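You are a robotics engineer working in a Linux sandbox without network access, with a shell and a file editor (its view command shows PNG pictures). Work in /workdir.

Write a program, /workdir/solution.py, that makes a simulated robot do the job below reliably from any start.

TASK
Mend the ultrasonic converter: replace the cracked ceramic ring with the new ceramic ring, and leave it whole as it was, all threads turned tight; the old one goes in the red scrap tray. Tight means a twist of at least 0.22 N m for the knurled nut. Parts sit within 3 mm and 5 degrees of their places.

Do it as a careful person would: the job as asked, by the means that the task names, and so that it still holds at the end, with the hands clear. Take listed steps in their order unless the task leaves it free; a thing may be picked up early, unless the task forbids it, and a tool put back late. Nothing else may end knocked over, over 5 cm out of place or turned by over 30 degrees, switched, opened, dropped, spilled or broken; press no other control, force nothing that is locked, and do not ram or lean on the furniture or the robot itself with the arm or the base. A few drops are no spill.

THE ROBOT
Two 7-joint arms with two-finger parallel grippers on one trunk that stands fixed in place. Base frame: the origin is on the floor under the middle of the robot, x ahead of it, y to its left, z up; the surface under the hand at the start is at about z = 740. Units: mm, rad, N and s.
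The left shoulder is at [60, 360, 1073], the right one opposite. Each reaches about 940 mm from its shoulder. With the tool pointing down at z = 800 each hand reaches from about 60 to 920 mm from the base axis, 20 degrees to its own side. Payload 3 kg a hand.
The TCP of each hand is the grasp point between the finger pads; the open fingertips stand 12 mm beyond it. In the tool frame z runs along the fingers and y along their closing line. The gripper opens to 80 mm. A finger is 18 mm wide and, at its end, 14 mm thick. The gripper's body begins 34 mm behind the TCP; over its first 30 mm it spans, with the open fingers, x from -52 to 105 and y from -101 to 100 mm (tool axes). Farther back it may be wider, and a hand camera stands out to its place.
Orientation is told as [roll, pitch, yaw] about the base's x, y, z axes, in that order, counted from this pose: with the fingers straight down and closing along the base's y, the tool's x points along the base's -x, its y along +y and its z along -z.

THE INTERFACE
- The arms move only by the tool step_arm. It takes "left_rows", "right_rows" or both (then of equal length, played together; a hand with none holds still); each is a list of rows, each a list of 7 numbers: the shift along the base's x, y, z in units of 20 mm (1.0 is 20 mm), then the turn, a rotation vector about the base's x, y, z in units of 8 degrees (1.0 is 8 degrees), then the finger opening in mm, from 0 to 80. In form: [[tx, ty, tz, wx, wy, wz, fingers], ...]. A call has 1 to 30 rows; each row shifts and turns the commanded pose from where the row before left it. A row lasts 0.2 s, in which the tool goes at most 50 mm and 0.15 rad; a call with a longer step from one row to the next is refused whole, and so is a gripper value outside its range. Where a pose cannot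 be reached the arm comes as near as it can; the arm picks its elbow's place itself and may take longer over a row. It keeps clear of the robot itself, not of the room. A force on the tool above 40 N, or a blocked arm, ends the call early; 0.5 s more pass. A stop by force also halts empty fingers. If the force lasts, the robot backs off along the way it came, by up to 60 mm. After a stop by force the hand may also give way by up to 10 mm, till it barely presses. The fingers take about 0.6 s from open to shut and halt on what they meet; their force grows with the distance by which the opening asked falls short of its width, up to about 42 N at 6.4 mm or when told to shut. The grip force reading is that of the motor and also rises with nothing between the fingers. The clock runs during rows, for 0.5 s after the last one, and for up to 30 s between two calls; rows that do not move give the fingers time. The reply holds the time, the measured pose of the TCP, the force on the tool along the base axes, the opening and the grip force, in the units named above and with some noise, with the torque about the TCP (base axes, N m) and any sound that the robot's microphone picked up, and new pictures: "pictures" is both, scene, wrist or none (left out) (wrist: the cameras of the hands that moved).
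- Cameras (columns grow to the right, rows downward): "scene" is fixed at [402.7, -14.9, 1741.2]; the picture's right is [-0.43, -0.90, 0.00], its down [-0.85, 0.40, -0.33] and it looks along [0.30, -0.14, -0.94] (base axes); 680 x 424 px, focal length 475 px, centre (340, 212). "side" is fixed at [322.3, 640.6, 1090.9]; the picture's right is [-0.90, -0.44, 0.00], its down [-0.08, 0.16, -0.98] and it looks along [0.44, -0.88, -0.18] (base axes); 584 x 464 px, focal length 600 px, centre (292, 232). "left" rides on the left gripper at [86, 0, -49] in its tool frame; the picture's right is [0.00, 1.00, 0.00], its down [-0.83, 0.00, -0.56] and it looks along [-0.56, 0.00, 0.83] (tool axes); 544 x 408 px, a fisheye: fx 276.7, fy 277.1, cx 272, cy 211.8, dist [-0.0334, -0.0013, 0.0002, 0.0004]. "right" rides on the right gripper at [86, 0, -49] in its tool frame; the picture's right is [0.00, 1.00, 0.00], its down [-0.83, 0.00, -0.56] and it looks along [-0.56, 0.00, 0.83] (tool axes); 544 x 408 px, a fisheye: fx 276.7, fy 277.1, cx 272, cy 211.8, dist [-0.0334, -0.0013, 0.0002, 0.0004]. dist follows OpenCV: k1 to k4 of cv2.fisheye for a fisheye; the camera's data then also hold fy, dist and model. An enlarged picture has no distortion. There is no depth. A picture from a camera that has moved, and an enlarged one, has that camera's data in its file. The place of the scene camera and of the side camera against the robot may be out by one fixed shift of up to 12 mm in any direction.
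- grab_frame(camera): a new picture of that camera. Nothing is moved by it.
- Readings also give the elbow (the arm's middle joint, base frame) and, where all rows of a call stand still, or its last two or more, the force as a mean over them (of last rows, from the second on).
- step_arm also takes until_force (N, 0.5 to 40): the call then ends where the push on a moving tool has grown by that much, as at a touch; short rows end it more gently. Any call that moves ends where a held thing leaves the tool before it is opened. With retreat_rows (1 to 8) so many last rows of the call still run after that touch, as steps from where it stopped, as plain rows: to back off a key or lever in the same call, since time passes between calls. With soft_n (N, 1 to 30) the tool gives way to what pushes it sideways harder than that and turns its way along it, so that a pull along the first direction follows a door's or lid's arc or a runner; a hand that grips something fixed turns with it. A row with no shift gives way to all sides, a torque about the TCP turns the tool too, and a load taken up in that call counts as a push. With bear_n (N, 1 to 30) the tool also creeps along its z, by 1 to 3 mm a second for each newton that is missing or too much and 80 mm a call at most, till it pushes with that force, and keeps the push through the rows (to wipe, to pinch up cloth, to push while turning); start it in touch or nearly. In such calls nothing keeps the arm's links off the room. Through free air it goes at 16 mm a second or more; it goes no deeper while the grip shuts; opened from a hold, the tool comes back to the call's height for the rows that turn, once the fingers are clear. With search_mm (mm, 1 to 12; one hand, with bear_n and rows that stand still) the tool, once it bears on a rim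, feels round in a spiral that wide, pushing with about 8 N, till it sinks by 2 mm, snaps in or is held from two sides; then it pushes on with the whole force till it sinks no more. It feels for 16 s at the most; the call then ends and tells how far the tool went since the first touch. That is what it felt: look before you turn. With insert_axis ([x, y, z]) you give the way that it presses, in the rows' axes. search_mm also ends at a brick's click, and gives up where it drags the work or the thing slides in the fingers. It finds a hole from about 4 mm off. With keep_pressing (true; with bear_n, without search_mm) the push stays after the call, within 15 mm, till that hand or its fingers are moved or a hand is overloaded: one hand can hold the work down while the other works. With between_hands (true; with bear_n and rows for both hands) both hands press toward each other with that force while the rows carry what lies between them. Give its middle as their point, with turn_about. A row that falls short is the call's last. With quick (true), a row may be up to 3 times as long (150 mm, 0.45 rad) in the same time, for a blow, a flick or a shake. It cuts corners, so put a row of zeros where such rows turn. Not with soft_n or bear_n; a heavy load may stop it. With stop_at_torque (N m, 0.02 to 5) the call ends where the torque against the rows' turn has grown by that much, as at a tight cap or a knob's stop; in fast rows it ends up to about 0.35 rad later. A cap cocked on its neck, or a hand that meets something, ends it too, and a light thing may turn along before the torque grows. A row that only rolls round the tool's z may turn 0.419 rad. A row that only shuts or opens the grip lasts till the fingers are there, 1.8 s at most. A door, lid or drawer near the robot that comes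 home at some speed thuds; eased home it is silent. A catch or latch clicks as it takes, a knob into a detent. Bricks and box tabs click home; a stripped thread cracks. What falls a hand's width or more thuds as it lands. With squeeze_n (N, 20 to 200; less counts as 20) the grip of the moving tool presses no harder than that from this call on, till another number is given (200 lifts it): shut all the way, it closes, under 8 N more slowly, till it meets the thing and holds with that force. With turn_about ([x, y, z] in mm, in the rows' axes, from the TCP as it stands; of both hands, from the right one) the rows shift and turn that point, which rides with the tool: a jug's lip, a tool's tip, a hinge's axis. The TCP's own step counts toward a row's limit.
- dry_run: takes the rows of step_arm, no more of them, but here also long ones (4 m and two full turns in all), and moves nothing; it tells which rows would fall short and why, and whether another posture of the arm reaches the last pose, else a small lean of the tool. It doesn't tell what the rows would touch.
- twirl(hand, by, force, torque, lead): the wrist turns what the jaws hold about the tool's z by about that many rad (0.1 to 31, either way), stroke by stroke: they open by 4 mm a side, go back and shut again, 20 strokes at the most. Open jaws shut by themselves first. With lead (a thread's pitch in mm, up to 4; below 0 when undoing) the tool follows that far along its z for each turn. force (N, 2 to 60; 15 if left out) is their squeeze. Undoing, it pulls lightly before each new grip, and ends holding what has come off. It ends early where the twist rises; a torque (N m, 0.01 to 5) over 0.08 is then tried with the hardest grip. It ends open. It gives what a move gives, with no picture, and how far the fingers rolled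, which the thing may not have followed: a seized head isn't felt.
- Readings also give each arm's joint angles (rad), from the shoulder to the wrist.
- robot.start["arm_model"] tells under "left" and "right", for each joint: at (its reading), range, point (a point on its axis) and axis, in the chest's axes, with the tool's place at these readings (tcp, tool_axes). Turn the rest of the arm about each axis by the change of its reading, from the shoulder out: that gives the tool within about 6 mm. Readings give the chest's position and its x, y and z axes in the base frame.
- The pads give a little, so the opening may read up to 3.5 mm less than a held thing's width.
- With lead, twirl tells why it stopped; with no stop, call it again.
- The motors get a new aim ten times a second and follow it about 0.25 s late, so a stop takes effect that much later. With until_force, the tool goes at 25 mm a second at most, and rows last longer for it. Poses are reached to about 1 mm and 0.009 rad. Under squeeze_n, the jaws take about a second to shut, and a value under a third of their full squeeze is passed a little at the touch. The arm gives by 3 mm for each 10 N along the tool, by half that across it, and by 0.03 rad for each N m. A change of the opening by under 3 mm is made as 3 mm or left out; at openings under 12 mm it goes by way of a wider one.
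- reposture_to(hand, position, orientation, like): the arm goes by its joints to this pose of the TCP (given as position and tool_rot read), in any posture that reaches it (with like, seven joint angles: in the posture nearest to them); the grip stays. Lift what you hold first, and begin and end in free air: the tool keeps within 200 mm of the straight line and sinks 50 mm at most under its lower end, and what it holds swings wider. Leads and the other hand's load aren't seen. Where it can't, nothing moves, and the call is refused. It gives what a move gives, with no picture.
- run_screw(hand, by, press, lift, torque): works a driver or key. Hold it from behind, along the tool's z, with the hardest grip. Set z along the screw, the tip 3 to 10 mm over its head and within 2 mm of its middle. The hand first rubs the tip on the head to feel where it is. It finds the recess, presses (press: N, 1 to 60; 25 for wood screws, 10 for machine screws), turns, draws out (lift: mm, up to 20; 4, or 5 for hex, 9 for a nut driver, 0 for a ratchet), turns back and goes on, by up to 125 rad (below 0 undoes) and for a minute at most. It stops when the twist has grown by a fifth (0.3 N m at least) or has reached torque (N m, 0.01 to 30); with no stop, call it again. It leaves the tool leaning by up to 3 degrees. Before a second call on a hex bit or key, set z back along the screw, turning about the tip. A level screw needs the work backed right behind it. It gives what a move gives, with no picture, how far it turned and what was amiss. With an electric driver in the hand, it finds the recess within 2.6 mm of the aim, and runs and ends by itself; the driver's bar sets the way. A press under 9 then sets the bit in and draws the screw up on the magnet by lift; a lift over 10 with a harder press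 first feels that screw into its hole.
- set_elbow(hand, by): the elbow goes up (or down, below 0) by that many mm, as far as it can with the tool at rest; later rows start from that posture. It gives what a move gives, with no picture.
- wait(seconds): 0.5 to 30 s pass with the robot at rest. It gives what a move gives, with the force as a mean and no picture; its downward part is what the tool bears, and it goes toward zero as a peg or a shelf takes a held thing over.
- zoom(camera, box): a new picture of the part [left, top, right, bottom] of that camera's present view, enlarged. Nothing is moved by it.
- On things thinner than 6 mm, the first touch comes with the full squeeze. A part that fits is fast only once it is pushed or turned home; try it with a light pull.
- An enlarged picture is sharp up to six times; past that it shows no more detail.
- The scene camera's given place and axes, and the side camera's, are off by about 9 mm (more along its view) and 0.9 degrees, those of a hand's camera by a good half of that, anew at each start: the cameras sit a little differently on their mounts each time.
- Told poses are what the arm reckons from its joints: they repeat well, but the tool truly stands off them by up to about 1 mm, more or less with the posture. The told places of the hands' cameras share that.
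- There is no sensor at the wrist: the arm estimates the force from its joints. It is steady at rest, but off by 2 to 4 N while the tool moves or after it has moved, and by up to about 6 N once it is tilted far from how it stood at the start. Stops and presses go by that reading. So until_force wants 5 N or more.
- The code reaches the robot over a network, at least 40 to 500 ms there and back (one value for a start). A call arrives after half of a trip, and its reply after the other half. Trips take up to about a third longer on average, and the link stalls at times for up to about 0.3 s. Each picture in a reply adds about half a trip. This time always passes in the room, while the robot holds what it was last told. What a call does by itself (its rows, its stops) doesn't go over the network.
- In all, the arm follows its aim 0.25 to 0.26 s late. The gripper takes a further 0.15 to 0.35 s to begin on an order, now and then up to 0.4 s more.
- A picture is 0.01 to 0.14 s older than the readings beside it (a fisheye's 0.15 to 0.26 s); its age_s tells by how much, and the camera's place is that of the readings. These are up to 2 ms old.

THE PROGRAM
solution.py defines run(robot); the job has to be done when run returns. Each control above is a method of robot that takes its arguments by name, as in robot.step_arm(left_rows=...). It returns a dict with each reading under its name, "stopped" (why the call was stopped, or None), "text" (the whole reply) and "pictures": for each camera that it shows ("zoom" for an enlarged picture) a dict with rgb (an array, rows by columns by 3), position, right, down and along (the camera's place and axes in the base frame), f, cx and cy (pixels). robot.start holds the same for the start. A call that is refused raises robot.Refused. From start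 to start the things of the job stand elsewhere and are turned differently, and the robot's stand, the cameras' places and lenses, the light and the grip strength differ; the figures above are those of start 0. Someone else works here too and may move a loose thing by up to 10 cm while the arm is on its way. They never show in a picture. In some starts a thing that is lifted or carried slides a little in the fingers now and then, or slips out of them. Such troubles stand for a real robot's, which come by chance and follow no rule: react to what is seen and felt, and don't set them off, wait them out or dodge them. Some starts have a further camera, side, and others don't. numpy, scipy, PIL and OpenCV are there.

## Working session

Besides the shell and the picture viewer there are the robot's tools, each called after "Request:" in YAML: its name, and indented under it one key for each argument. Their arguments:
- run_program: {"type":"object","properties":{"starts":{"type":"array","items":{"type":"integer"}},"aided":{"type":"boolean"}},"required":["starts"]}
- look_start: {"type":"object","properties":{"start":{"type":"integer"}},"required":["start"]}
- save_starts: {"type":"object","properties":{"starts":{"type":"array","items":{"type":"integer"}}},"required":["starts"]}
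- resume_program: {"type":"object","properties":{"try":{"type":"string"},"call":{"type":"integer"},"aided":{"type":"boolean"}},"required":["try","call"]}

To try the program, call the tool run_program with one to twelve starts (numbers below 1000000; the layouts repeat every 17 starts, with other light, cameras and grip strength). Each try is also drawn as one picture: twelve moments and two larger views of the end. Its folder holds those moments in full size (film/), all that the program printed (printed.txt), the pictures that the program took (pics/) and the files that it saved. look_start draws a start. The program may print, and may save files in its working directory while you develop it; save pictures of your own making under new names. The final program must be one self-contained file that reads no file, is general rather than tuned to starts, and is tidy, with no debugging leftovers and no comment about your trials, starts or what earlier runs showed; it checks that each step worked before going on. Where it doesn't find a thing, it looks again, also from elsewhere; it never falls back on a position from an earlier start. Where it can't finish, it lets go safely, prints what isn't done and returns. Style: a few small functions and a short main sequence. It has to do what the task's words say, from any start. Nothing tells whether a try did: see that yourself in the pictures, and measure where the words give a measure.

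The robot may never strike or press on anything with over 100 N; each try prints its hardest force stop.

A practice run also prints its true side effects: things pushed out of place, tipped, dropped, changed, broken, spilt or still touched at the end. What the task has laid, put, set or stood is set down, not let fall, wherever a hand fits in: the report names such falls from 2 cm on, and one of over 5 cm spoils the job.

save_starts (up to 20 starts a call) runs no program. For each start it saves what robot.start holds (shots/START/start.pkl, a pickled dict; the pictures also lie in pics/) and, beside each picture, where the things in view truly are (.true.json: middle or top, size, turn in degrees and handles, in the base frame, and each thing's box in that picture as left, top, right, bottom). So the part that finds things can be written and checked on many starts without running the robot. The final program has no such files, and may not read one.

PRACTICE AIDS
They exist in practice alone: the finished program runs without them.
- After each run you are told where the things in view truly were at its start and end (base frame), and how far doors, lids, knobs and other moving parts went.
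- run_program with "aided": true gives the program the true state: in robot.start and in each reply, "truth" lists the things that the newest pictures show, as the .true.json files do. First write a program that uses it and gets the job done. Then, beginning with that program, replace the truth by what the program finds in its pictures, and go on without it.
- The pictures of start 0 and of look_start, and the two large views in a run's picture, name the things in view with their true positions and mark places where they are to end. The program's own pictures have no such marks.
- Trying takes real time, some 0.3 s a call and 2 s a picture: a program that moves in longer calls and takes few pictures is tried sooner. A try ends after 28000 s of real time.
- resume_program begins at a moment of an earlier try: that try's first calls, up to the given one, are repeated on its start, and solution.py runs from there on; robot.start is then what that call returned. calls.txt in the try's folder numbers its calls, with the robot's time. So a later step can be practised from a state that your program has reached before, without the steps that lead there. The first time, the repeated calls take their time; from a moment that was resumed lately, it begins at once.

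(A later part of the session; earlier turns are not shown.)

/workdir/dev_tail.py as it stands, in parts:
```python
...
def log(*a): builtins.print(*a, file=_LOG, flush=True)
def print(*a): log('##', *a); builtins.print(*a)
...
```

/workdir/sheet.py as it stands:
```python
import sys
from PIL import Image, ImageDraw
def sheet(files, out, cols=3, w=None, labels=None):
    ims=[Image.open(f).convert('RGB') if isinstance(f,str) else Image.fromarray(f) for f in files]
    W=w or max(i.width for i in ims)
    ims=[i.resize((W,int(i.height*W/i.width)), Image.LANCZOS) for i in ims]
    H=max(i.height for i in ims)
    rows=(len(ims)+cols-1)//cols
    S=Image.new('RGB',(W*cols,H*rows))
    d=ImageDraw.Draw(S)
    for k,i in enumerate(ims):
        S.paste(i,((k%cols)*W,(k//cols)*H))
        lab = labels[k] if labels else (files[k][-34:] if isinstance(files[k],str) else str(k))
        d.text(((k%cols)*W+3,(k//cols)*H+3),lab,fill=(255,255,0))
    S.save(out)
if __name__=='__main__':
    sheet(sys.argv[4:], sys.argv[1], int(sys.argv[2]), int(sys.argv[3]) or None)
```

```bash
cd /workdir && ls runs/023_start12/pics | sed -n 1,400p | tr '\n' ' ' | cut -c1-3000; echo; grep -n "measure_hold electrode" -A6 runs/023_start*/log.txt | grep -E "fit_foot|tab_angle|true" | cut -c1-170
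```

```text
000_left.json 000_left.png 000_right.json 000_right.png 000_scene.json 000_scene.png 000_side.json 000_side.png 004_right.json 004_right.png 005_zoom.json 005_zoom.png 007_right.json 007_right.png 008_zoom.json 008_zoom.png 011_right.json 011_right.png 012_zoom.json 012_zoom.png 014_right.json 014_right.png 015_zoom.json 015_zoom.png 018_right.json 018_right.png 019_zoom.json 019_zoom.png 021_right.json 021_right.png 022_zoom.json 022_zoom.png 025_right.json 025_right.png 026_zoom.json 026_zoom.png 029_right.json 029_right.png 030_zoom.json 030_zoom.png 043_left.json 043_left.png 044_zoom.json 044_zoom.png 047_left.json 047_left.png 048_zoom.json 048_zoom.png 051_left.json 051_left.png 052_zoom.json 052_zoom.png 054_left.json 054_left.png 055_zoom.json 055_zoom.png 058_left.json 058_left.png 059_zoom.json 059_zoom.png 061_left.json 061_left.png 062_zoom.json 062_zoom.png 065_left.json 065_left.png 066_zoom.json 066_zoom.png 069_left.json 069_left.png 070_zoom.json 070_zoom.png 075_right.json 075_right.png 076_right.json 076_right.png 078_zoom.json 078_zoom.png 080_right.json 080_right.png 081_right.json 081_right.png 082_zoom.json 082_zoom.png 085_right.json 085_right.png 086_zoom.json 086_zoom.png 088_right.json 088_right.png 110_right.json 110_right.png 111_right.json 111_right.png 112_zoom.json 112_zoom.png 114_right.json 114_right.png 115_zoom.json 115_zoom.png 118_right.json 118_right.png 146_right.json 146_right.png 147_right.json 147_right.png 148_zoom.json 148_zoom.png 150_right.json 150_right.png 151_zoom.json 151_zoom.png 153_right.json 153_right.png 163_right.json 163_right.png 164_zoom.json 164_zoom.png 174_right.json 174_right.png 175_right.json 175_right.png 176_zoom.json 176_zoom.png 178_right.json 178_right.png 179_zoom.json 179_zoom.png 181_right.json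 181_right.png 182_zoom.json 182_zoom.png 184_right.json 184_right.png 201_right.json 201_right.png 202_zoom.json 202_zoom.png 212_right.json 212_right.png 213_right.json 213_right.png 214_zoom.json 214_zoom.png 216_right.json 216_right.png 217_zoom.json 217_zoom.png 219_right.json 219_right.png 229_right.json 229_right.png 230_zoom.json 230_zoom.png 240_right.json 240_right.png 241_right.json 241_right.png 242_zoom.json 242_zoom.png 244_right.json 244_right.png 246_right.json 246_right.png 247_zoom.json 247_zoom.png 259_right.json 259_right.png 267_right.json 267_right.png 268_right.json 268_right.png 269_zoom.json 269_zoom.png 271_right.json 271_right.png 273_right.json 273_right.png 274_zoom.json 274_zoom.png 276_right.json 276_right.png 278_right.json 278_right.png 279_zoom.json 279_zoom.png 283_right.json 283_right.png 284_zoom.json 284_zoom.png 292_right.json 292_right.png 293_zoom.json 293_zoom.png 302_right.json 302_right.png 303_zoom.json 303_zoom.png 305_right.json 305_right.png 306_zoom.json 306_zoom.png 308_right.json 308_right.png 309_right.json 309_right.png 310_zoom.json 310_zoom.png 314_right.json 314_right.png 315_zoom.json 315_zoom.png 324_right.json 324_right.png 3

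runs/023_start10/log.txt-616-           true ring 771,-10 z88 y-143 | electrode 569,-306 z152 y-180 TILT 1 | block 610,-231 z0 y-90 | nut 610,178 z0 y-92 | cover 610,-22 
runs/023_start10/log.txt-617-==== fit_foot ((2, (19, 7.5))) [570.9, -307.0] -> (0.26, [562.6, -307.6, 152.3]) 0.2s
runs/023_start10/log.txt-618-==== tab_angle [562.6, -307.6, 152.3] -> 6.2 0.1s
runs/023_start10/log.txt-675-           true ring 771,-10 z88 y-143 | electrode 703,-346 z152 y-177 | ring 790,-341 z0 y-89 | block 610,-231 z0 y-90 | cover 610,-22 z0 y-
runs/023_start10/log.txt-676-==== fit_foot ((2, (19, 7.5))) [705.5, -346.8] -> (0.25, [696.9, -347.8, 151.9]) 0.2s
runs/023_start10/log.txt-731-           true ring 771,-10 z88 y-143 | electrode 704,-346 z152 y-176 | ring 790,-341 z0 y-89 | block 610,-231 z0 y-90 | cover 610,-22 z0 y-
runs/023_start10/log.txt-732-==== fit_foot ((2, (19, 7.5))) [705.3, -347.0] -> (0.25, [697.4, -348.5, 152.4]) 0.2s
runs/023_start10/log.txt-787-           true ring 771,-10 z88 y-143 | electrode 705,-347 z152 y-176 TILT 1 | ring 790,-341 z0 y-89 | block 610,-231 z0 y-90 | cover 610,-2
runs/023_start10/log.txt-788-==== fit_foot ((2, (19, 7.5))) [706.6, -347.6] -> (0.22, [699.7, -348.7, 150.8]) 0.2s
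runs/023_start10/log.txt-843-           true ring 771,-10 z88 y-143 | electrode 704,-347 z152 y-178 | ring 790,-341 z0 y-89 | block 610,-231 z0 y-90 | cover 610,-22 z0 y-
runs/023_start10/log.txt-844-==== fit_foot ((2, (19, 7.5))) [706.9, -347.7] -> (0.24, [699.8, -348.7, 150.3]) 0.2s
runs/023_start11/log.txt-540-           true ring 770,-60 z88 y-170 | electrode 629,-372 z152 y-178 | ring 770,-392 z0 y-89 | nut 610,-281 z0 y91 | cover 610,-61 z0 y-90 
runs/023_start11/log.txt-541-==== fit_foot ((2, (19, 7.5))) [631.8, -373.3] -> (0.32, [630.1, -373.9, 153.1]) 0.2s
runs/023_start11/log.txt-542-==== tab_angle [630.1, -373.9, 153.1] -> 3.15 0.2s
runs/023_start12/log.txt-510-           true ring 771,-60 z88 y-68 | electrode 628,-370 z152 y178 | ring 820,-369 z0 y-89 | block 610,-280 z0 y-90 | nut 620,-130 z0 y86 |
runs/023_start12/log.txt-511-==== fit_foot ((2, (19, 7.5))) [630.9, -370.8] -> (0.25, [623.2, -370.3, 151.1]) 0.2s
runs/023_start12/log.txt-566-           true ring 771,-60 z88 y-68 | electrode 629,-371 z152 y178 TILT 1 | ring 820,-369 z0 y-89 | block 610,-280 z0 y-90 | nut 620,-130 z
runs/023_start12/log.txt-567-==== fit_foot ((2, (19, 7.5))) [630.4, -371.0] -> (0.2, [623.1, -370.7, 151.5]) 0.2s
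runs/023_start12/log.txt-622-           true ring 771,-60 z88 y-68 | electrode 630,-370 z152 y178 TILT 1 | ring 820,-369 z0 y-89 | block 610,-280 z0 y-90 | nut 620,-130 z
runs/023_start12/log.txt-623-==== fit_foot ((2, (19, 7.5))) [631.5, -369.6] -> (0.24, [624.2, -369.6, 151.8]) 0.2s
runs/023_start12/log.txt-678-           true ring 771,-60 z88 y-68 | electrode 630,-370 z152 y178 | ring 820,-369 z0 y-89 | block 610,-280 z0 y-90 | nut 620,-130 z0 y86 |
runs/023_start12/log.txt-679-==== fit_foot ((2, (19, 7.5))) [632.0, -370.2] -> (0.23, [625.2, -370.1, 151.1]) 0.2s
runs/023_start12/log.txt-734-           true ring 771,-60 z88 y-68 | electrode 631,-370 z152 y179 | ring 820,-369 z0 y-89 | block 610,-280 z0 y-90 | nut 620,-130 z0 y86 |
runs/023_start12/log.txt-735-==== fit_foot ((2, (19, 7.5))) [633.2, -370.0] -> (0.24, [627.0, -370.2, 151.1]) 0.2s
runs/023_start12/log.txt-790-           true ring 771,-60 z88 y-68 | electrode 631,-369 z152 y179 | ring 820,-369 z0 y-89 | block 610,-280 z0 y-90 | nut 620,-130 z0 y86 |
runs/023_start12/log.txt-791-==== fit_foot ((2, (19, 7.5))) [632.9, -369.3] -> (0.25, [625.8, -369.6, 150.9]) 0.2s
runs/023_start13/log.txt-502-           true ring 769,-59 z88 y91 | electrode 769,-400 z151 y-176 TILT 1 | ring 831,-351 z0 y-90 | block 610,-279 z0 y-90 | cover 611,-61 
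runs/023_start13/log.txt-503-==== fit_foot ((2, (19, 7.5))) [770.5, -401.1] -> (0.23, [776.8, -401.6, 154.5]) 0.2s
runs/023_start13/log.txt-558-           true ring 769,-59 z88 y91 | electrode 770,-400 z152 y-176 TILT 1 | ring 831,-351 z0 y-90 | block 610,-279 z0 y-90 | cover 611,-61 
runs/023_start13/log.txt-559-==== fit_foot ((2, (19, 7.5))) [771.7, -401.1] -> (0.25, [777.2, -402.0, 155.0]) 0.2s
runs/023_start13/log.txt-614-           true ring 769,-59 z88 y91 | electrode 770,-400 z152 y-177 | ring 831,-351 z0 y-90 | block 610,-279 z0 y-90 | cover 611,-61 z0 y-90
runs/023_start13/log.txt-615-==== fit_foot ((2, (19, 7.5))) [771.5, -400.9] -> (0.22, [766.2, -401.8, 149.6]) 0.2s
runs/023_start13/log.txt-670-           true ring 769,-59 z88 y91 | electrode 771,-401 z151 y-178 | ring 831,-351 z0 y-90 | block 610,-279 z0 y-90 | cover 611,-61 z0 y-90
runs/023_start13/log.txt-671-==== fit_foot ((2, (19, 7.5))) [772.5, -401.1] -> (0.22, [768.3, -402.2, 148.7]) 0.2s
runs/023_start13/log.txt-726-           true ring 769,-59 z88 y91 | electrode 770,-401 z152 y-177 | ring 831,-351 z0 y-90 | block 610,-279 z0 y-90 | cover 611,-61 z0 y-90
runs/023_start13/log.txt-727-==== fit_foot ((2, (19, 7.5))) [772.2, -401.2] -> (0.23, [778.8, -402.0, 155.1]) 0.2s
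runs/023_start13/log.txt-782-           true ring 769,-59 z88 y91 | electrode 770,-400 z152 y-176 | ring 831,-351 z0 y-90 | block 610,-279 z0 y-90 | cover 611,-61 z0 y-90
runs/023_start13/log.txt-783-==== fit_foot ((2, (19, 7.5))) [771.7, -401.1] -> (0.25, [778.6, -401.8, 155.3]) 0.2s
runs/023_start16/log.txt-547-           true ring 770,-60 z88 y-160 | electrode 607,-301 z152 y180 | ring 609,-221 z0 y-92 | block 611,151 z0 y-90 | nut 660,100 z0 y90 | 
runs/023_start16/log.txt-548-==== fit_foot ((2, (19, 7.5))) [609.5, -300.6] -> (0.27, [604.2, -299.5, 155.2]) 0.2s
runs/023_start16/log.txt-549-==== tab_angle [604.2, -299.5, 155.2] -> 3.14 0.1s
runs/023_start2/log.txt-625-           true ring 771,-61 z88 y43 | electrode 627,-370 z152 y-179 | ring 769,-401 z0 y-90 | nut 611,-281 z0 y92 | cover 610,-61 z0 y-90 | c
runs/023_start2/log.txt-626-==== fit_foot ((2, (19, 7.5))) [629.6, -369.7] -> (0.28, [636.2, -370.5, 154.6]) 0.2s
runs/023_start2/log.txt-627-==== tab_angle [636.2, -370.5, 154.6] -> 3.15 0.1s
runs/023_start3/log.txt-547-           true ring 770,-10 z88 y-176 | electrode 628,-321 z152 y-180 | ring 749,-340 z0 y-91 | nut 609,-230 z0 y-96 | cover 610,-11 z0 y-90 
runs/023_start3/log.txt-548-==== fit_foot ((2, (19, 7.5))) [630.3, -321.2] -> (0.31, [635.9, -322.2, 155.3]) 0.2s
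runs/023_start3/log.txt-549-==== tab_angle [635.9, -322.2, 155.3] -> 3.11 0.1s
runs/023_start4/log.txt-590-           true ring 771,-160 z88 y-138 | electrode 560,-401 z152 y159 | block 610,-320 z0 y-90 | nut 652,0 z0 y89 | cover 610,-160 z0 y-90 | 
runs/023_start4/log.txt-591-==== fit_foot ((2, (19, 7.5))) [564.0, -401.1] -> (0.26, [555.3, -397.0, 152.0]) 0.2s
runs/023_start4/log.txt-592-==== tab_angle [555.3, -397.0, 152.0] -> 2.21 0.1s
runs/023_start4/log.txt-628-           true ring 771,-160 z88 y-138 | electrode 769,-162 z151 y-148 TILT 1 | ring 669,90 z0 y-91 | block 610,-320 z0 y-90 | nut 652,0 z0 y
runs/023_start4/log.txt-629-==== fit_foot ((2, (19, 7.5))) [771.4, -159.6] -> (0.26, [763.3, -165.5, 153.2]) 0.2s
runs/023_start4/log.txt-630-==== tab_angle [763.3, -165.5, 153.2] -> 0.55 0.2s
runs/023_start6/log.txt-554-           true ring 770,-60 z88 y-136 | electrode 689,-392 z152 y-178 | ring 669,-312 z0 y-88 | block 650,-221 z0 y-90 | nut 651,-132 z0 y88 
runs/023_start6/log.txt-555-==== fit_foot ((2, (19, 7.5))) [692.1, -392.2] -> (0.27, [687.0, -393.5, 155.5]) 0.2s
runs/023_start6/log.txt-556-==== tab_angle [687.0, -393.5, 155.5] -> 3.17 0.1s
runs/023_start7/log.txt-555-           true ring 771,-10 z88 y103 | electrode 738,-351 z151 y-178 TILT 1 | ring 630,-322 z0 y-92 | block 803,-337 z0 y-91 | nut 610,-231 z
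runs/023_start7/log.txt-556-==== fit_foot ((2, (19, 7.5))) [740.0, -351.6] -> (0.21, [736.9, -352.2, 147.3]) 0.2s
runs/023_start7/log.txt-611-           true ring 771,-10 z88 y103 | electrode 739,-352 z152 y-178 | ring 630,-322 z0 y-92 | block 803,-337 z0 y-91 | nut 610,-231 z0 y-92 
runs/023_start7/log.txt-612-==== fit_foot ((2, (19, 7.5))) [740.9, -352.4] -> (0.23, [736.5, -352.8, 148.9]) 0.2s
runs/023_start7/log.txt-667-           true ring 771,-10 z88 y103 | electrode 728,-352 z152 y-178 | ring 630,-322 z0 y-92 | block 803,-337 z0 y-91 | nut 610,-231 z0 y-92 
runs/023_start7/log.txt-668-==== fit_foot ((2, (19, 7.5))) [730.8, -352.7] -> (0.21, [728.7, -353.0, 147.0]) 0.2s
runs/023_start7/log.txt-723-           true ring 771,-10 z88 y103 | electrode 729,-352 z152 y-178 | ring 630,-322 z0 y-92 | block 803,-337 z0 y-91 | nut 610,-231 z0 y-92 
runs/023_start7/log.txt-724-==== fit_foot ((2, (19, 7.5))) [730.9, -352.7] -> (0.22, [728.2, -353.3, 148.1]) 0.2s
runs/023_start7/log.txt-779-           true ring 771,-10 z88 y103 | electrode 730,-353 z152 y-179 | ring 630,-322 z0 y-92 | block 803,-337 z0 y-91 | nut 610,-231 z0 y-92 
runs/023_start7/log.txt-780-==== fit_foot ((2, (19, 7.5))) [732.4, -353.3] -> (0.21, [729.2, -354.0, 148.6]) 0.2s
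runs/023_start7/log.txt-835-           true ring 771,-10 z88 y103 | electrode 730,-353 z151 y-179 | ring 630,-322 z0 y-92 | block 803,-337 z0 y-91 | nut 610,-231 z0 y-92 
runs/023_start7/log.txt-836-==== fit_foot ((2, (19, 7.5))) [732.4, -353.5] -> (0.22, [727.2, -354.0, 148.8]) 0.2s
runs/023_start8/log.txt-540-           true ring 771,-60 z88 y58 | electrode 830,-370 z152 y-178 | ring 609,-309 z0 y-89 | nut 610,-219 z0 y85 | cover 610,-60 z0 y-90 | c
runs/023_start8/log.txt-541-==== fit_foot ((2, (19, 7.5))) [833.3, -369.9] -> (0.33, [824.6, -369.4, 154.3]) 0.2s
runs/023_start8/log.txt-542-==== tab_angle [824.6, -369.4, 154.3] -> 6.27 0.1s
runs/023_start8/log.txt-578-           true ring 771,-60 z88 y58 | electrode 774,-59 z151 y5 | ring 609,-309 z0 y-89 | block 610,172 z0 y-90 | nut 610,-219 z0 y85 | cover
runs/023_start8/log.txt-579-==== fit_foot ((2, (19, 7.5))) [770.8, -59.7] -> (0.33, [776.8, -58.5, 154.8]) 0.2s
runs/023_start8/log.txt-580-==== tab_angle [776.8, -58.5, 154.8] -> 0.12 0.1s
runs/023_start8/log.txt-618-           true ring 771,-60 z88 y58 | electrode 768,-59 z152 y177 | ring 609,-309 z0 y-89 | block 610,172 z0 y-90 | nut 610,-219 z0 y85 | cov
runs/023_start8/log.txt-619-==== fit_foot ((2, (19, 7.5))) [769.8, -59.1] -> (0.32, [761.0, -58.0, 154.7]) 0.2s
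runs/023_start8/log.txt-620-==== tab_angle [761.0, -58.0, 154.7] -> 0.0 0.2s
```

```bash
cd /workdir && python3 sheet.py v/a.png 4 400 runs/023_start12/pics/279_zoom.png runs/023_start12/pics/284_zoom.png runs/023_start12/pics/292_right.png runs/023_start12/pics/293_zoom.png runs/023_start12/pics/229_right.png runs/023_start12/pics/230_zoom.png runs/023_start12/pics/217_zoom.png runs/023_start12/pics/274_zoom.png
```

```text
(no output)
```

View /workdir/v/a.png

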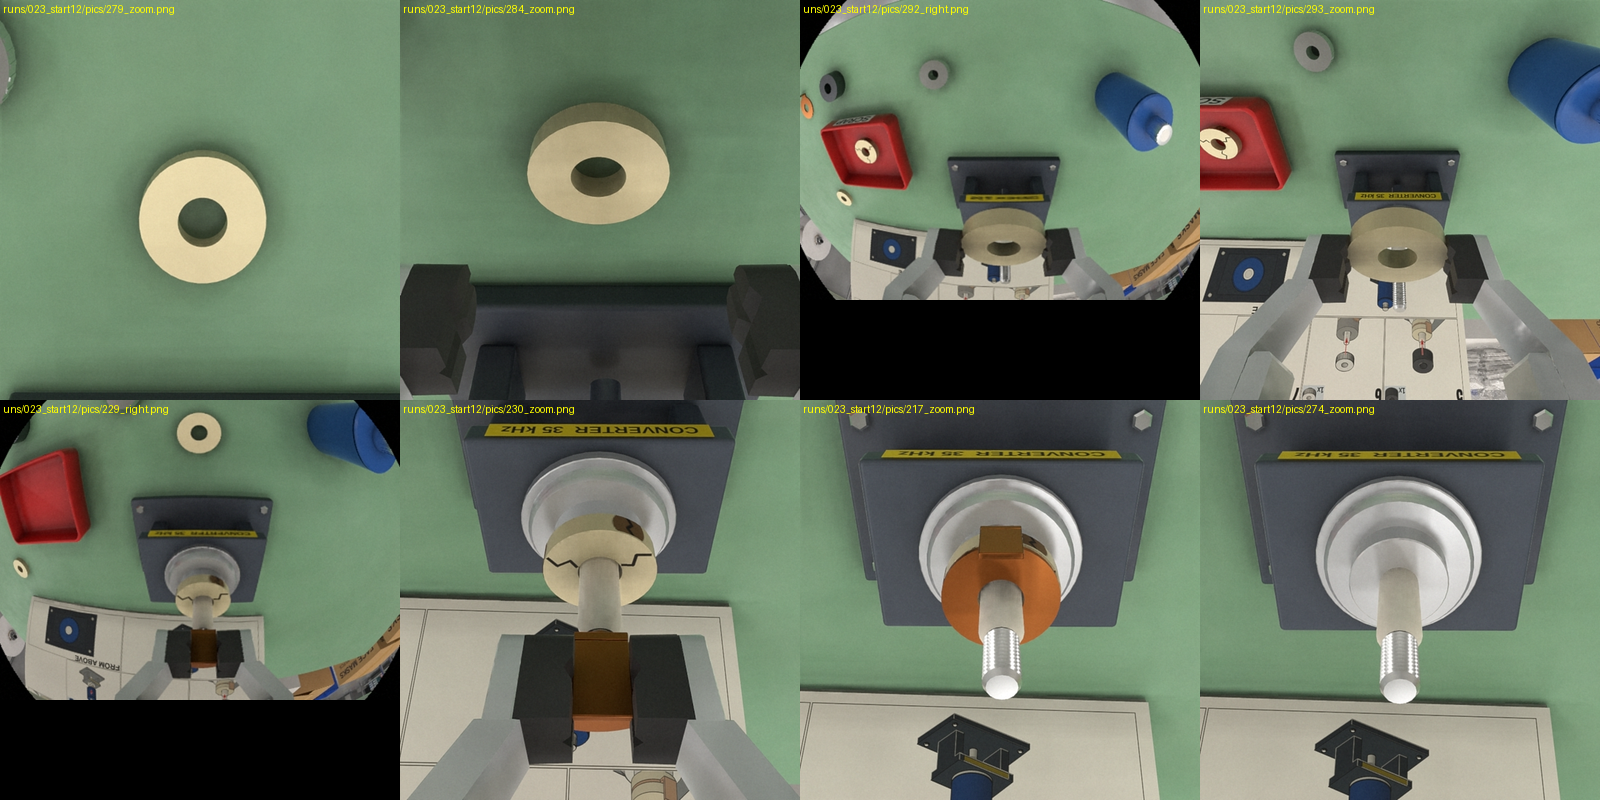

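```bash
cd /workdir && python3 - <<'E'
import re,glob
for d in sorted(glob.glob('runs/023_start*')):
    L=open(d+'/log.txt').read().split('\n')
    for i,l in enumerate(L):
        if 'measure_hold' in l and l.startswith('>'):
            name=l.split('measure_hold')[1].strip()
            tr=[x for x in L[i:i+5] if 'true' in x]
            ff=[x for x in L[i:i+6] if 'fit_foot' in x]
            if not tr or not ff: continue
            held=[t for t in tr[0].replace('true','').split('|') if re.search(r'z1[3-6]\d',t) and (name.split()[-1] in t)]
            print(d[-8:],name,'|',held,'|',ff[0].split(')) ')[-1][:70])
E
```

```text
_start10 new ring | ['            ring 653,110 z152 y-167 '] | [652.4, 109.9] -> (0.81, [653.0, 108.4, 151.8]) 0.2s
_start10 electrode | [' electrode 569,-306 z152 y-180 TILT 1 '] | [570.9, -307.0] -> (0.26, [562.6, -307.6, 152.3]) 0.2s
_start10 electrode | [' electrode 703,-346 z152 y-177 '] | [705.5, -346.8] -> (0.25, [696.9, -347.8, 151.9]) 0.2s
_start10 electrode | [' electrode 704,-346 z152 y-176 '] | [705.3, -347.0] -> (0.25, [697.4, -348.5, 152.4]) 0.2s
_start10 electrode | [' electrode 705,-347 z152 y-176 TILT 1 '] | [706.6, -347.6] -> (0.22, [699.7, -348.7, 150.8]) 0.2s
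_start10 electrode | [' electrode 704,-347 z152 y-178 '] | [706.9, -347.7] -> (0.24, [699.8, -348.7, 150.3]) 0.2s
_start11 new ring | ['            ring 663,112 z152 y-170 '] | [663.6, 111.0] -> (0.71, [663.2, 110.0, 152.2]) 0.2s
_start11 electrode | [' electrode 629,-372 z152 y-178 '] | [631.8, -373.3] -> (0.32, [630.1, -373.9, 153.1]) 0.2s
_start11 upper ring | [' ring 770,-393 z153 y-89 '] | [769.7, -393.5] -> (0.78, [769.6, -394.4, 152.9]) 0.2s
_start11 back block | [' block 611,168 z152 y-91 '] | [611.2, 167.0] -> (0.89, [611.9, 166.1, 151.8]) 0.2s
_start11 nut | [' nut 610,-282 z152 y91 TILT 1 '] | [610.4, -282.9] -> (0.84, [610.8, -283.8, 152.1]) 0.2s
_start11 cover | [' cover 609,-62 z152 y-90 TILT 1 '] | [609.0, -63.1] -> (0.52, [608.5, -64.2, 152.9]) 0.4s
_start12 new ring | ['            ring 664,-63 z152 y-68 TILT 1 '] | [663.4, -63.3] -> (0.72, [663.1, -63.0, 152.4]) 0.2s
_start12 electrode | [' electrode 628,-370 z152 y178 '] | [630.9, -370.8] -> (0.25, [623.2, -370.3, 151.1]) 0.2s
_start12 electrode | [' electrode 629,-371 z152 y178 TILT 1 '] | [630.4, -371.0] -> (0.2, [623.1, -370.7, 151.5]) 0.2s
_start12 electrode | [' electrode 630,-370 z152 y178 TILT 1 '] | [631.5, -369.6] -> (0.24, [624.2, -369.6, 151.8]) 0.2s
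_start12 electrode | [' electrode 630,-370 z152 y178 '] | [632.0, -370.2] -> (0.23, [625.2, -370.1, 151.1]) 0.2s
_start12 electrode | [' electrode 631,-370 z152 y179 '] | [633.2, -370.0] -> (0.24, [627.0, -370.2, 151.1]) 0.2s
_start12 electrode | [' electrode 631,-369 z152 y179 '] | [632.9, -369.3] -> (0.25, [625.8, -369.6, 150.9]) 0.2s
_start13 new ring | ['            ring 672,84 z152 y81 '] | [671.4, 84.0] -> (0.73, [671.6, 82.9, 152.2]) 0.2s
_start13 electrode | [' electrode 769,-400 z151 y-176 TILT 1 '] | [770.5, -401.1] -> (0.23, [776.8, -401.6, 154.5]) 0.2s
_start13 electrode | [' electrode 770,-400 z152 y-176 TILT 1 '] | [771.7, -401.1] -> (0.25, [777.2, -402.0, 155.0]) 0.2s
_start13 electrode | [' electrode 770,-400 z152 y-177 '] | [771.5, -400.9] -> (0.22, [766.2, -401.8, 149.6]) 0.2s
_start13 electrode | [' electrode 771,-401 z151 y-178 '] | [772.5, -401.1] -> (0.22, [768.3, -402.2, 148.7]) 0.2s
_start13 electrode | [' electrode 770,-401 z152 y-177 '] | [772.2, -401.2] -> (0.23, [778.8, -402.0, 155.1]) 0.2s
_start13 electrode | [' electrode 770,-400 z152 y-176 '] | [771.7, -401.1] -> (0.25, [778.6, -401.8, 155.3]) 0.2s
_start16 new ring | ['            ring 720,54 z152 y140 '] | [719.3, 55.6] -> (0.7, [719.8, 54.4, 151.4]) 0.2s
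_start16 electrode | [' electrode 607,-301 z152 y180 '] | [609.5, -300.6] -> (0.27, [604.2, -299.5, 155.2]) 0.2s
_start16 upper ring | [' ring 609,-220 z152 y-92 '] | [608.1, -219.7] -> (0.75, [608.2, -219.6, 151.8]) 0.2s
_start16 back block | [' block 612,151 z151 y-90 '] | [610.8, 151.8] -> (0.84, [611.9, 152.1, 150.5]) 0.2s
_start16 nut | [' nut 660,100 z152 y90 '] | [659.5, 100.8] -> (0.82, [661.0, 101.1, 151.2]) 0.2s
_start16 cover | [' cover 606,-117 z151 y-91 '] | [605.3, -116.1] -> (0.51, [604.3, -115.9, 151.5]) 0.4s
3_start2 new ring | ['            ring 665,116 z152 y43 '] | [663.9, 116.7] -> (0.71, [664.4, 115.8, 151.5]) 0.2s
3_start2 electrode | [' electrode 627,-370 z152 y-179 '] | [629.6, -369.7] -> (0.28, [636.2, -370.5, 154.6]) 0.2s
3_start2 upper ring | [' ring 769,-402 z152 y-91 '] | [769.2, -401.4] -> (0.78, [769.3, -402.2, 151.5]) 0.2s
3_start2 back block | [' block 611,170 z152 y-90 '] | [609.2, 170.1] -> (0.86, [609.3, 169.5, 152.5]) 0.2s
3_start2 nut | [' nut 611,-282 z152 y92 '] | [611.3, -281.2] -> (0.83, [611.5, -282.0, 152.0]) 0.1s
3_start2 cover | [' cover 609,-62 z152 y-90 '] | [607.8, -60.9] -> (0.45, [607.1, -62.1, 152.9]) 0.4s
3_start3 new ring | ['            ring 608,129 z152 y-176 '] | [607.9, 128.8] -> (0.72, [607.3, 128.5, 152.0]) 0.2s
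3_start3 electrode | [' electrode 628,-321 z152 y-180 '] | [630.3, -321.2] -> (0.31, [635.9, -322.2, 155.3]) 0.2s
3_start3 upper ring | [' ring 750,-340 z152 y-91 '] | [749.0, -340.1] -> (0.76, [748.9, -340.4, 152.1]) 0.2s
3_start3 back block | [' block 831,-310 z152 y-90 '] | [830.3, -310.8] -> (0.86, [832.2, -311.0, 150.8]) 0.2s
3_start3 nut | [' nut 609,-231 z152 y-96 '] | [607.6, -231.0] -> (0.8, [609.5, -231.2, 150.8]) 0.1s
3_start3 cover | [' cover 610,-11 z152 y-90 '] | [609.1, -11.0] -> (0.43, [608.7, -11.1, 152.2]) 0.4s
3_start4 new ring | ['            ring 720,30 z152 y-138 '] | [721.0, 30.4] -> (0.72, [721.4, 30.5, 151.8]) 0.2s
3_start4 electrode | [' electrode 560,-401 z152 y159 '] | [564.0, -401.1] -> (0.26, [555.3, -397.0, 152.0]) 0.2s
3_start4 electrode | [' electrode 769,-162 z151 y-148 TILT 1 '] | [771.4, -159.6] -> (0.26, [763.3, -165.5, 153.2]) 0.2s
3_start4 upper ring | [' ring 668,90 z151 y-91 '] | [669.6, 90.2] -> (0.72, [669.1, 90.4, 152.0]) 0.2s
3_start4 back block | [' block 610,-320 z152 y-90 '] | [610.9, -319.8] -> (0.91, [611.0, -319.8, 152.2]) 0.2s
3_start4 nut | [' nut 651,0 z152 y89 '] | [652.7, -0.2] -> (0.74, [653.4, -0.1, 151.9]) 0.1s
3_start4 cover | [' cover 610,-160 z151 y-91 TILT 1 '] | [611.2, -160.3] -> (0.41, [609.7, -160.0, 152.4]) 0.4s
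3_start6 new ring | ['            ring 617,141 z152 y-137 '] | [618.0, 141.5] -> (0.7, [617.8, 140.2, 152.0]) 0.2s
3_start6 electrode | [' electrode 689,-392 z152 y-178 '] | [692.1, -392.2] -> (0.27, [687.0, -393.5, 155.5]) 0.2s
3_start6 upper ring | [' ring 668,-313 z153 y-87 '] | [669.2, -312.7] -> (0.8, [669.4, -314.2, 152.6]) 0.2s
3_start6 back block | [' block 650,-222 z152 y-90 '] | [650.8, -221.7] -> (0.8, [651.6, -223.0, 152.2]) 0.2s
3_start6 nut | [' nut 651,-133 z151 y87 '] | [652.1, -132.5] -> (0.81, [652.1, -133.6, 151.5]) 0.2s
3_start6 cover | [' cover 770,-252 z151 y-91 TILT 1 '] | [770.3, -252.6] -> (0.39, [769.5, -253.9, 152.3]) 0.3s
3_start7 new ring | ['            ring 658,130 z152 y103 TILT 1 '] | [658.0, 129.7] -> (0.74, [658.6, 129.3, 151.8]) 0.2s
3_start7 electrode | [' electrode 738,-351 z151 y-178 TILT 1 '] | [740.0, -351.6] -> (0.21, [736.9, -352.2, 147.3]) 0.2s
3_start7 electrode | [' electrode 739,-352 z152 y-178 '] | [740.9, -352.4] -> (0.23, [736.5, -352.8, 148.9]) 0.2s
3_start7 electrode | [' electrode 728,-352 z152 y-178 '] | [730.8, -352.7] -> (0.21, [728.7, -353.0, 147.0]) 0.2s
3_start7 electrode | [' electrode 729,-352 z152 y-178 '] | [730.9, -352.7] -> (0.22, [728.2, -353.3, 148.1]) 0.2s
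3_start7 electrode | [' electrode 730,-353 z152 y-179 '] | [732.4, -353.3] -> (0.21, [729.2, -354.0, 148.6]) 0.2s
3_start7 electrode | [' electrode 730,-353 z151 y-179 '] | [732.4, -353.5] -> (0.22, [727.2, -354.0, 148.8]) 0.2s
3_start8 new ring | ['            ring 667,117 z152 y58 '] | [667.5, 117.2] -> (0.72, [666.2, 117.7, 153.6]) 0.2s
3_start8 electrode | [' electrode 830,-370 z152 y-178 '] | [833.3, -369.9] -> (0.33, [824.6, -369.4, 154.3]) 0.2s
3_start8 electrode | [' electrode 774,-59 z151 y5 '] | [770.8, -59.7] -> (0.33, [776.8, -58.5, 154.8]) 0.2s
3_start8 electrode | [' electrode 768,-59 z152 y177 '] | [769.8, -59.1] -> (0.32, [761.0, -58.0, 154.7]) 0.2s
3_start8 upper ring | [' ring 608,-309 z152 y-89 '] | [609.0, -309.1] -> (0.72, [608.9, -308.8, 151.9]) 0.2s
3_start8 back block | [' block 610,172 z152 y-90 '] | [610.2, 171.8] -> (0.84, [610.3, 172.1, 152.2]) 0.2s
3_start8 nut | [' nut 602,-318 z152 y91 TILT 1 '] | [603.4, -317.5] -> (0.84, [603.2, -317.0, 152.3]) 0.2s
3_start8 cover | [' cover 609,-60 z152 y-90 '] | [609.4, -59.4] -> (0.59, [609.0, -59.4, 153.1]) 0.5s
```

```bash
cd /workdir && sed -n 140,200p runs/023_start1/log.txt | cut -c1-230; sed -n 525,545p runs/023_start4/log.txt | cut -c1-230;  sed -n 258,300p runs/023_start7/log.txt | cut -c1-230
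```

```text
           true ring 666,119 z0 y170 | cover 770,-60 z72 y-90 | tray 710,-250 z0 y-90
==== fit_foot ((8, (19, 7.5))) [664.7, 117.9] -> (0.98, [665.6, 118.2, 0.0]) 0.1s
=== locate -> ([665.6, 118.2, 0.0], 0.0, .) 
=== plan_grasp (right, left) new ring -> Grasp(right [665.6, 118.2, 0.0] [665.6, 118.2, 14.5] [0.0, 0.0, 0.0]) 0.1s
== bring_near -> Grasp(right [665.6, 118.2, 0.0] [665.6, 118.2, 14.5] [0.0, 0.0, 0.0]) 
> is_the_cracked_one cover
= is_the_cracked_one -> False 
> put_aside cover
>> on_stud cover
        90 t=151 r step_ 7x->12  p=[770.4, -59.7, 190.4] r=[-0.2, 0.3, 0.0] F=[-2.4, 0.5, 0.6] w=12.1/0.1   
        91 t=152 r step_ 1x->12 {'pictures': 'wrist'} p=[770.7, -60.2, 190.5] r=[-0.3, 0.2, -0.1] F=[-1.8, -0.9, 0.1] w=12.1/0.0   
        92 zoom
           true ring 666,119 z0 y170 | cover 770,-60 z72 y-90 | tray 710,-250 z0 y-90
=== fit_foot ((78, (28, 10)), (94, (10, 6))) [770.4, -60.9] -> (0.57, [769.0, -60.9, 73.0]) 1.1s
== on_stud -> (., [769.0, -60.9, 73.0]) 
>> free_place right cover [770.4, -60.9]
        93 t=156 r step_ 6x->12  p=[600.1, -61.0, 300.8] r=[0.2, 0.0, 0.0] F=[-3.1, -0.4, 0.4] w=12.1/0.1   
        94 t=157 r step_ 1x->12 {'pictures': 'wrist'} p=[600.4, -60.7, 300.6] r=[0.1, 0.1, 0.0] F=[-2.6, 0.2, -0.2] w=12.1/0.0   
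== free_place -> [610.4, -60.9] 
        95 t=160 r step_ 6x->12  p=[770.4, -61.6, 189.8] r=[0.1, 0.2, 0.1] F=[-2.5, -1.5, -0.7] w=12.1/0.1   
>> take_off cover [769.0, -60.9, 73.0]
>>> reach_for cover Grasp(right [770.4, -60.9, 72.0] [770.4, -60.9, 163.5] [0.0, 0.0, -0.0])
        96 t=161 r step_ 1x->36  p=[770.4, -60.9, 190.3] r=[0.1, 0.1, 0.0] F=[-1.4, -1.3, -1.6] w=36.0/0.1   
        97 t=162 r step_ 1x->36 {'until_force': 8} p=[769.8, -60.6, 188.8] r=[-0.2, -0.3, 0.0] F=[-3.3, -1.3, 0.1] w=36.0/0.0   
        98 t=164 r step_ 4x->36 {'until_force': 8} p=[770.2, -60.6, 173.9] r=[0.1, 0.1, 0.0] F=[-3.4, -1.3, 2.1] w=36.0/0.1   
        99 t=166 r step_ 5x->36 {'until_force': 5} p=[770.2, -60.7, 163.9] r=[0.1, 0.1, 0.0] F=[-1.5, -3.1, 1.0] w=36.0/0.0   
       100 t=167 r step_ 1x->0  p=[770.2, -59.9, 164.1] r=[0.2, 0.1, 0.0] F=[-0.4, 0.6, 0.7] w=19.1/48.1   
       101 t=170 r step_ 7x->0  p=[770.1, -61.3, 178.0] r=[-0.2, -0.2, 0.0] F=[-1.7, 1.2, -1.8] w=19.1/48.3   ['heard: pop']
       102 t=172 r step_ 7x->0  p=[770.1, -61.4, 220.7] r=[-0.1, -0.2, 0.1] F=[-1.7, -0.7, 0.2] w=0.0/37.0 stopped in row 7 (right hand): the held thing left the tool; the commanded pose is now the measured one  
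## Setback: the cover slipped from the fingers
       103 t=173 r step_ 1x->30  p=[770.2, -61.4, 221.2] r=[-0.2, -0.2, 0.1] F=[-0.4, -1.5, -1.2] w=30.1/0.0   
> put_aside cover
>> on_stud cover
       104 t=174 r step_ 1x->30  p=[770.1, -61.3, 189.6] r=[-0.2, -0.2, 0.1] F=[-1.1, -1.5, -0.2] w=30.1/0.0   
       105 t=175 r step_ 1x->30 {'pictures': 'wrist'} p=[770.1, -61.4, 189.7] r=[-0.2, -0.2, 0.1] F=[-1.2, -1.5, 0.0] w=30.1/0.1   
       106 zoom
           true ring 666,119 z0 y170 | cover 770,-60 z73 y-91 | tray 710,-250 z0 y-90
=== fit_foot ((78, (28, 10)), (94, (10, 6))) [770.4, -60.9] -> (0.53, [769.6, -61.0, 73.0]) 0.9s
== on_stud -> (., [769.6, -61.0, 73.0]) 
>> free_place right cover [770.4, -60.9]
       107 t=179 r step_ 6x->30  p=[600.2, -61.2, 300.1] r=[-0.1, 0.0, 0.0] F=[-2.2, -2.2, 0.0] w=30.1/0.0   
       108 t=180 r step_ 1x->30 {'pictures': 'wrist'} p=[600.3, -61.0, 300.2] r=[-0.1, 0.0, 0.0] F=[-1.4, -3.0, -0.4] w=30.1/0.1   
== free_place -> [610.4, -60.9] 
       109 t=183 r step_ 6x->30  p=[770.5, -61.4, 191.5] r=[-0.1, 0.1, 0.1] F=[-1.6, -1.0, 0.9] w=30.1/0.1   
>> take_off cover [769.6, -61.0, 73.0]
>>> reach_for cover Grasp(right [770.4, -60.9, 72.0] [770.4, -60.9, 163.5] [0.0, 0.0, -0.0])
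       110 t=184 r step_ 1x->36  p=[770.4, -61.1, 190.2] r=[-0.1, 0.0, 0.0] F=[-1.7, -1.2, 0.1] w=36.0/0.0   
       111 t=185 r step_ 1x->36 {'until_force': 8} p=[770.6, -60.9, 189.1] r=[-0.1, 0.0, 0.0] F=[-1.9, -0.6, 0.4] w=36.0/0.0   
       112 t=187 r step_ 4x->36 {'until_force': 8} p=[769.9, -60.7, 173.6] r=[-0.1, 0.0, 0.0] F=[-2.0, -1.0, 1.2] w=36.0/0.1   
       113 t=189 r step_ 5x->36 {'until_force': 5} p=[770.9, -60.8, 163.9] r=[0.6, 0.1, 0.0] F=[-2.4, -0.4, 0.8] w=36.0/0.0   
       114 t=190 r step_ 1x->0  p=[770.8, -60.9, 162.8] r=[0.5, 0.0, 0.0] F=[-2.0, -1.8, 1.1] w=19.1/48.1   
       115 t=192 r step_ 7x->0  p=[770.7, -60.5, 178.9] r=[-0.1, 0.1, 0.0] F=[-2.0, 0.0, -1.8] w=19.1/48.0   
       116 t=194 r step_ 6x->0  p=[770.7, -60.8, 225.8] r=[-0.1, 0.1, 0.0] F=[-1.5, -2.7, -0.7] w=19.1/48.3   
       117 t=196 r step_ 3x->0  p=[771.0, -61.0, 242.4] r=[-0.1, 0.1, 0.0] F=[-2.2, -2.0, -1.3] w=19.1/47.9   
>> set_down right [610.4, -60.9]
       118 t=198 r step_ 5x->0  p=[610.7, -60.6, 243.0] r=[0.2, -0.3, 0.0] F=[-1.8, -0.5, 1.7] w=0.0/36.4 stopped in row 5 (right hand): the held thing left the tool; the commanded pose is now the measured one  ['heard: thud']
## Setback: the cover slipped from the fingers
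       119 t=199 r step_ 1x->30  p=[610.7, -60.4, 242.9] r=[0.2, -0.2, 0.0] F=[-1.2, -1.4, 1.8] w=30.1/0.1   ['heard: thud, thud']
> put_aside cover
>> on_stud cover
       120 t=201 r step_ 5x->30  p=[770.6, -61.0, 190.6] r=[0.3, 0.0, 0.0] F=[-4.0, -1.1, 0.6] w=30.1/0.0   
=== plan_grasp (right, left) electrode -> Grasp(right [613.5, -410.3, 0.0] [589.8, -410.0, 17.0] [0.0, 0.0, -0.7]) 0.0s
== bring_near -> Grasp(right [613.5, -410.3, 0.0] [589.8, -410.0, 17.0] [0.0, 0.0, -0.7]) 
>> pick electrode Grasp(right [613.5, -410.3, 0.0] [589.8, -410.0, 17.0] [0.0, 0.0, -0.7])
       299 t=668 r step_ 2x->48  p=[590.2, -409.5, 190.6] r=[-0.2, 0.2, 0.0] F=[0.0, -1.2, -0.3] w=48.0/0.0   
       300 t=669 r step_ 1x->28  p=[589.9, -409.8, 190.6] r=[0.2, 0.0, -0.5] F=[-0.5, -1.5, 0.6] w=28.0/0.0   
       301 t=675 r step_ 28x->28 {'until_force': 8} p=[589.8, -410.0, 53.0] r=[0.2, 0.0, -0.5] F=[0.3, -1.6, -0.9] w=28.0/0.0   
       302 t=676 r step_ 1x->28 {'pictures': 'wrist'} p=[589.7, -409.9, 52.8] r=[0.2, 0.0, -0.5] F=[0.4, -1.7, -1.0] w=28.0/0.1   
       303 zoom
           true ring 771,-160 z88 y-138 | electrode 609,-410 z0 y179 | block 610,-320 z0 y-90 | cover 610,-160 z0 y-90 | cracked 708,-351 z4 y-90 | tray 710,-350 z0 y-90
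=== fit_foot ((2, (19, 7.5))) [613.5, -410.3] -> (0.85, [613.7, -410.3, 0.0]) 0.0s
=== tab_angle [613.7, -410.3, 0.0] -> 3.13 0.1s
>>> reach_for electrode Grasp(right [613.7, -410.3, 0.0] [590.0, -410.0, 17.0] [0.0, 0.0, -0.8])
       304 t=677 r step_ 1x->28  p=[589.7, -409.9, 52.9] r=[0.2, 0.0, -0.5] F=[0.4, -1.7, -1.0] w=28.0/0.1   
       305 t=678 r step_ 3x->28 {'until_force': 8} p=[589.5, -410.1, 42.9] r=[-0.2, -0.1, -1.0] F=[1.5, -0.4, 0.1] w=28.0/0.0   
       306 t=680 r step_ 4x->28 {'until_force': 8} p=[590.3, -409.9, 26.7] r=[-0.2, -0.1, -1.0] F=[-0.7, -1.0, 1.0] w=28.0/0.0   
       307 t=682 r step_ 5x->28 {'until_force': 5} p=[590.7, -410.0, 17.5] r=[-0.2, -0.1, -0.4] F=[0.3, -2.7, 1.1] w=28.0/0.1   
       308 t=683 r step_ 1x->0  p=[590.7, -409.9, 17.7] r=[-0.2, -0.1, -0.4] F=[0.3, -2.7, 1.3] w=11.2/43.3   
       309 t=684 r step_ 2x->0  p=[589.6, -409.5, 33.6] r=[0.0, 0.1, -0.8] F=[0.5, -2.1, -2.9] w=11.2/42.8   
>> put_on electrode
       310 t=685 r step_ 5x->0  p=[589.8, -409.7, 144.3] r=[0.0, 0.1, -0.8] F=[0.4, -3.5, -0.5] w=0.0/33.1 stopped in row 5 (right hand): the held thing left the tool; the commanded pose is now the measured one  
## Setback: the electrode slipped from the fingers
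>> take_off back block [770.2, -11.5, 105.0]
>>> reach_for back block Grasp(right [769.7, -11.5, 106.0] [769.7, -11.5, 123.0] [0.0, 0.0, 0.0])
       153 t=426 r step_ 1x->54  p=[769.4, -11.5, 190.2] r=[0.0, 0.0, 0.0] F=[-0.1, -0.9, -0.2] w=54.0/0.2   
       154 t=429 r step_ 9x->54 {'until_force': 8} p=[769.4, -11.4, 148.0] r=[0.0, 0.0, 0.0] F=[0.1, -0.5, 0.8] w=54.0/0.0   
       155 t=430 r step_ 3x->54 {'until_force': 8} p=[769.5, -11.2, 133.5] r=[0.0, 0.0, 0.0] F=[-1.3, -0.7, 0.5] w=54.0/0.0   
       156 t=432 r step_ 5x->54 {'until_force': 5} p=[769.6, -11.4, 123.5] r=[0.0, 0.0, 0.0] F=[-0.2, -0.9, 0.3] w=54.0/0.0   
       157 t=433 r step_ 1x->0  p=[769.5, -11.4, 123.5] r=[-0.1, 0.0, 0.0] F=[-0.4, -1.4, 0.3] w=37.7/41.0   
       158 t=435 r step_ 7x->0  p=[769.2, -11.1, 138.9] r=[0.0, -0.1, 0.0] F=[-1.0, -0.1, -1.9] w=37.7/40.5   
       159 t=436 r step_ 2x->0  p=[769.6, -11.9, 151.4] r=[0.0, 0.0, 0.0] F=[0.6, -0.7, -1.0] w=37.7/41.3   
>>> check_below back block
       160 t=437 r step_ 1x->0 {'pictures': 'wrist'} p=[769.6, -11.7, 151.5] r=[0.0, 0.0, 0.0] F=[0.7, -0.6, -1.3] w=37.7/40.7   
       161 zoom
           true ring 658,131 z0 y103 | electrode 767,-10 z96 y180 | ring 770,-10 z98 y-90 | block 770,-11 z134 y-90 | nut 610,-231 z0 y-92 | cover 610,-11 z0 y-91 | cracked 770,-10 z88 y-90 | tray 710,-200 z0 y-90
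==== fit_foot ((8, (19, 7.5))) [769.7, -11.5] -> (0.45, [769.7, -11.4, 98.0]) 0.1s
       162 t=439 r step_ 3x->0  p=[769.8, -11.5, 169.9] r=[0.0, 0.0, 0.0] F=[0.1, -1.1, -1.3] w=37.7/41.4   
>> set_down right [799.7, -341.5]
       163 t=442 r step_ 10x->0  p=[799.9, -341.2, 169.5] r=[0.1, 0.0, 0.0] F=[-0.1, 0.0, -0.4] w=37.7/40.3   
       164 t=443 r step_ 30x->0 {'until_force': 8} p=[800.0, -341.9, 135.3] r=[0.0, 0.0, 0.0] F=[-1.4, -0.4, 0.3] w=0.0/31.7 stopped in row 7 (right hand): the held thing left the tool; the commanded pose is now the measured one  
## Setback: the back block slipped from the fingers
       165 t=445 r step_ 1x->48  p=[800.0, -341.8, 135.3] r=[0.0, 0.0, 0.0] F=[-0.8, -1.2, 1.0] w=48.2/0.1   
       166 t=446 r step_ 4x->48  p=[800.3, -341.8, 190.9] r=[0.0, -0.1, 0.0] F=[-0.1, 0.4, -0.4] w=48.2/0.1   
> put_aside back block
>> on_stud back block
       167 t=449 r step_ 10x->48  p=[769.5, -12.2, 190.6] r=[-0.2, 0.0, 0.0] F=[-0.1, -2.6, 0.2] w=48.2/0.1   
       168 t=450 r step_ 1x->48 {'pictures': 'wrist'} p=[769.6, -11.7, 190.3] r=[0.0, 0.0, 0.0] F=[-0.2, -0.3, -0.4] w=48.2/0.1   
       169 zoom
           true ring 658,131 z0 y103 | electrode 767,-10 z96 y180 | ring 770,-10 z98 y-90 | block 803,-337 z0 y-91 | nut 610,-231 z0 y-92 | cover 610,-11 z0 y-91 | cracked 770,-10 z88 y-90 | tray 710,-200 z0 y-90
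=== fit_foot ((18, (19, 7.5))) [769.7, -11.5] -> (0.07, [772.2, -14.3, 131.0]) 0.4s
== on_stud -> (., None) 
>> locate back block
       170 t=453 r step_ 10x->48  p=[801.1, -342.0, 220.8] r=[0.1, 0.0, 0.1] F=[0.1, -0.4, 0.2] w=48.2/0.0   
       171 t=454 r step_ 1x->48 {'pictures': 'wrist'} p=[800.8, -341.9, 220.6] r=[0.0, 0.0, 0.0] F=[0.1, -0.3, -0.2] w=48.2/0.1   
=== spot_parts back block -> ([801.7, -339.5]) 0.2s
       172 t=455 r step_ 1x->48 {'pictures': 'wrist'} p=[800.8, -341.9, 220.5] r=[0.0, 0.0, 0.0] F=[0.1, -0.5, -0.1] w=48.2/0.0   
       173 zoom
           true ring 658,131 z0 y103 | electrode 767,-10 z96 y180 | ring 770,-10 z98 y-90 | block 803,-337 z0 y-91 | nut 610,-231 z0 y-92 | cover 610,-11 z0 y-91 | cracked 770,-10 z88 y-90 | tray 710,-200 z0 y-90
=== fit_foot ((18, (19, 7.5))) [801.7, -339.5] -> (0.91, [801.8, -338.9, 0.0]) 0.1s
== locate -> ([801.8, -338.9, 0.0], 0.0, .) 
> is_the_cracked_one upper ring
>> on_stud upper ring
       174 t=458 r step_ 10x->48  p=[769.8, -11.7, 191.0] r=[-0.2, -0.1, -0.1] F=[0.1, -0.9, 0.2] w=48.2/0.0   
       175 t=459 r step_ 1x->48 {'pictures': 'wrist'} p=[769.6, -12.0, 190.5] r=[0.0, 0.0, 0.0] F=[-1.0, -1.4, 0.2] w=48.2/0.2   
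       176 zoom
```

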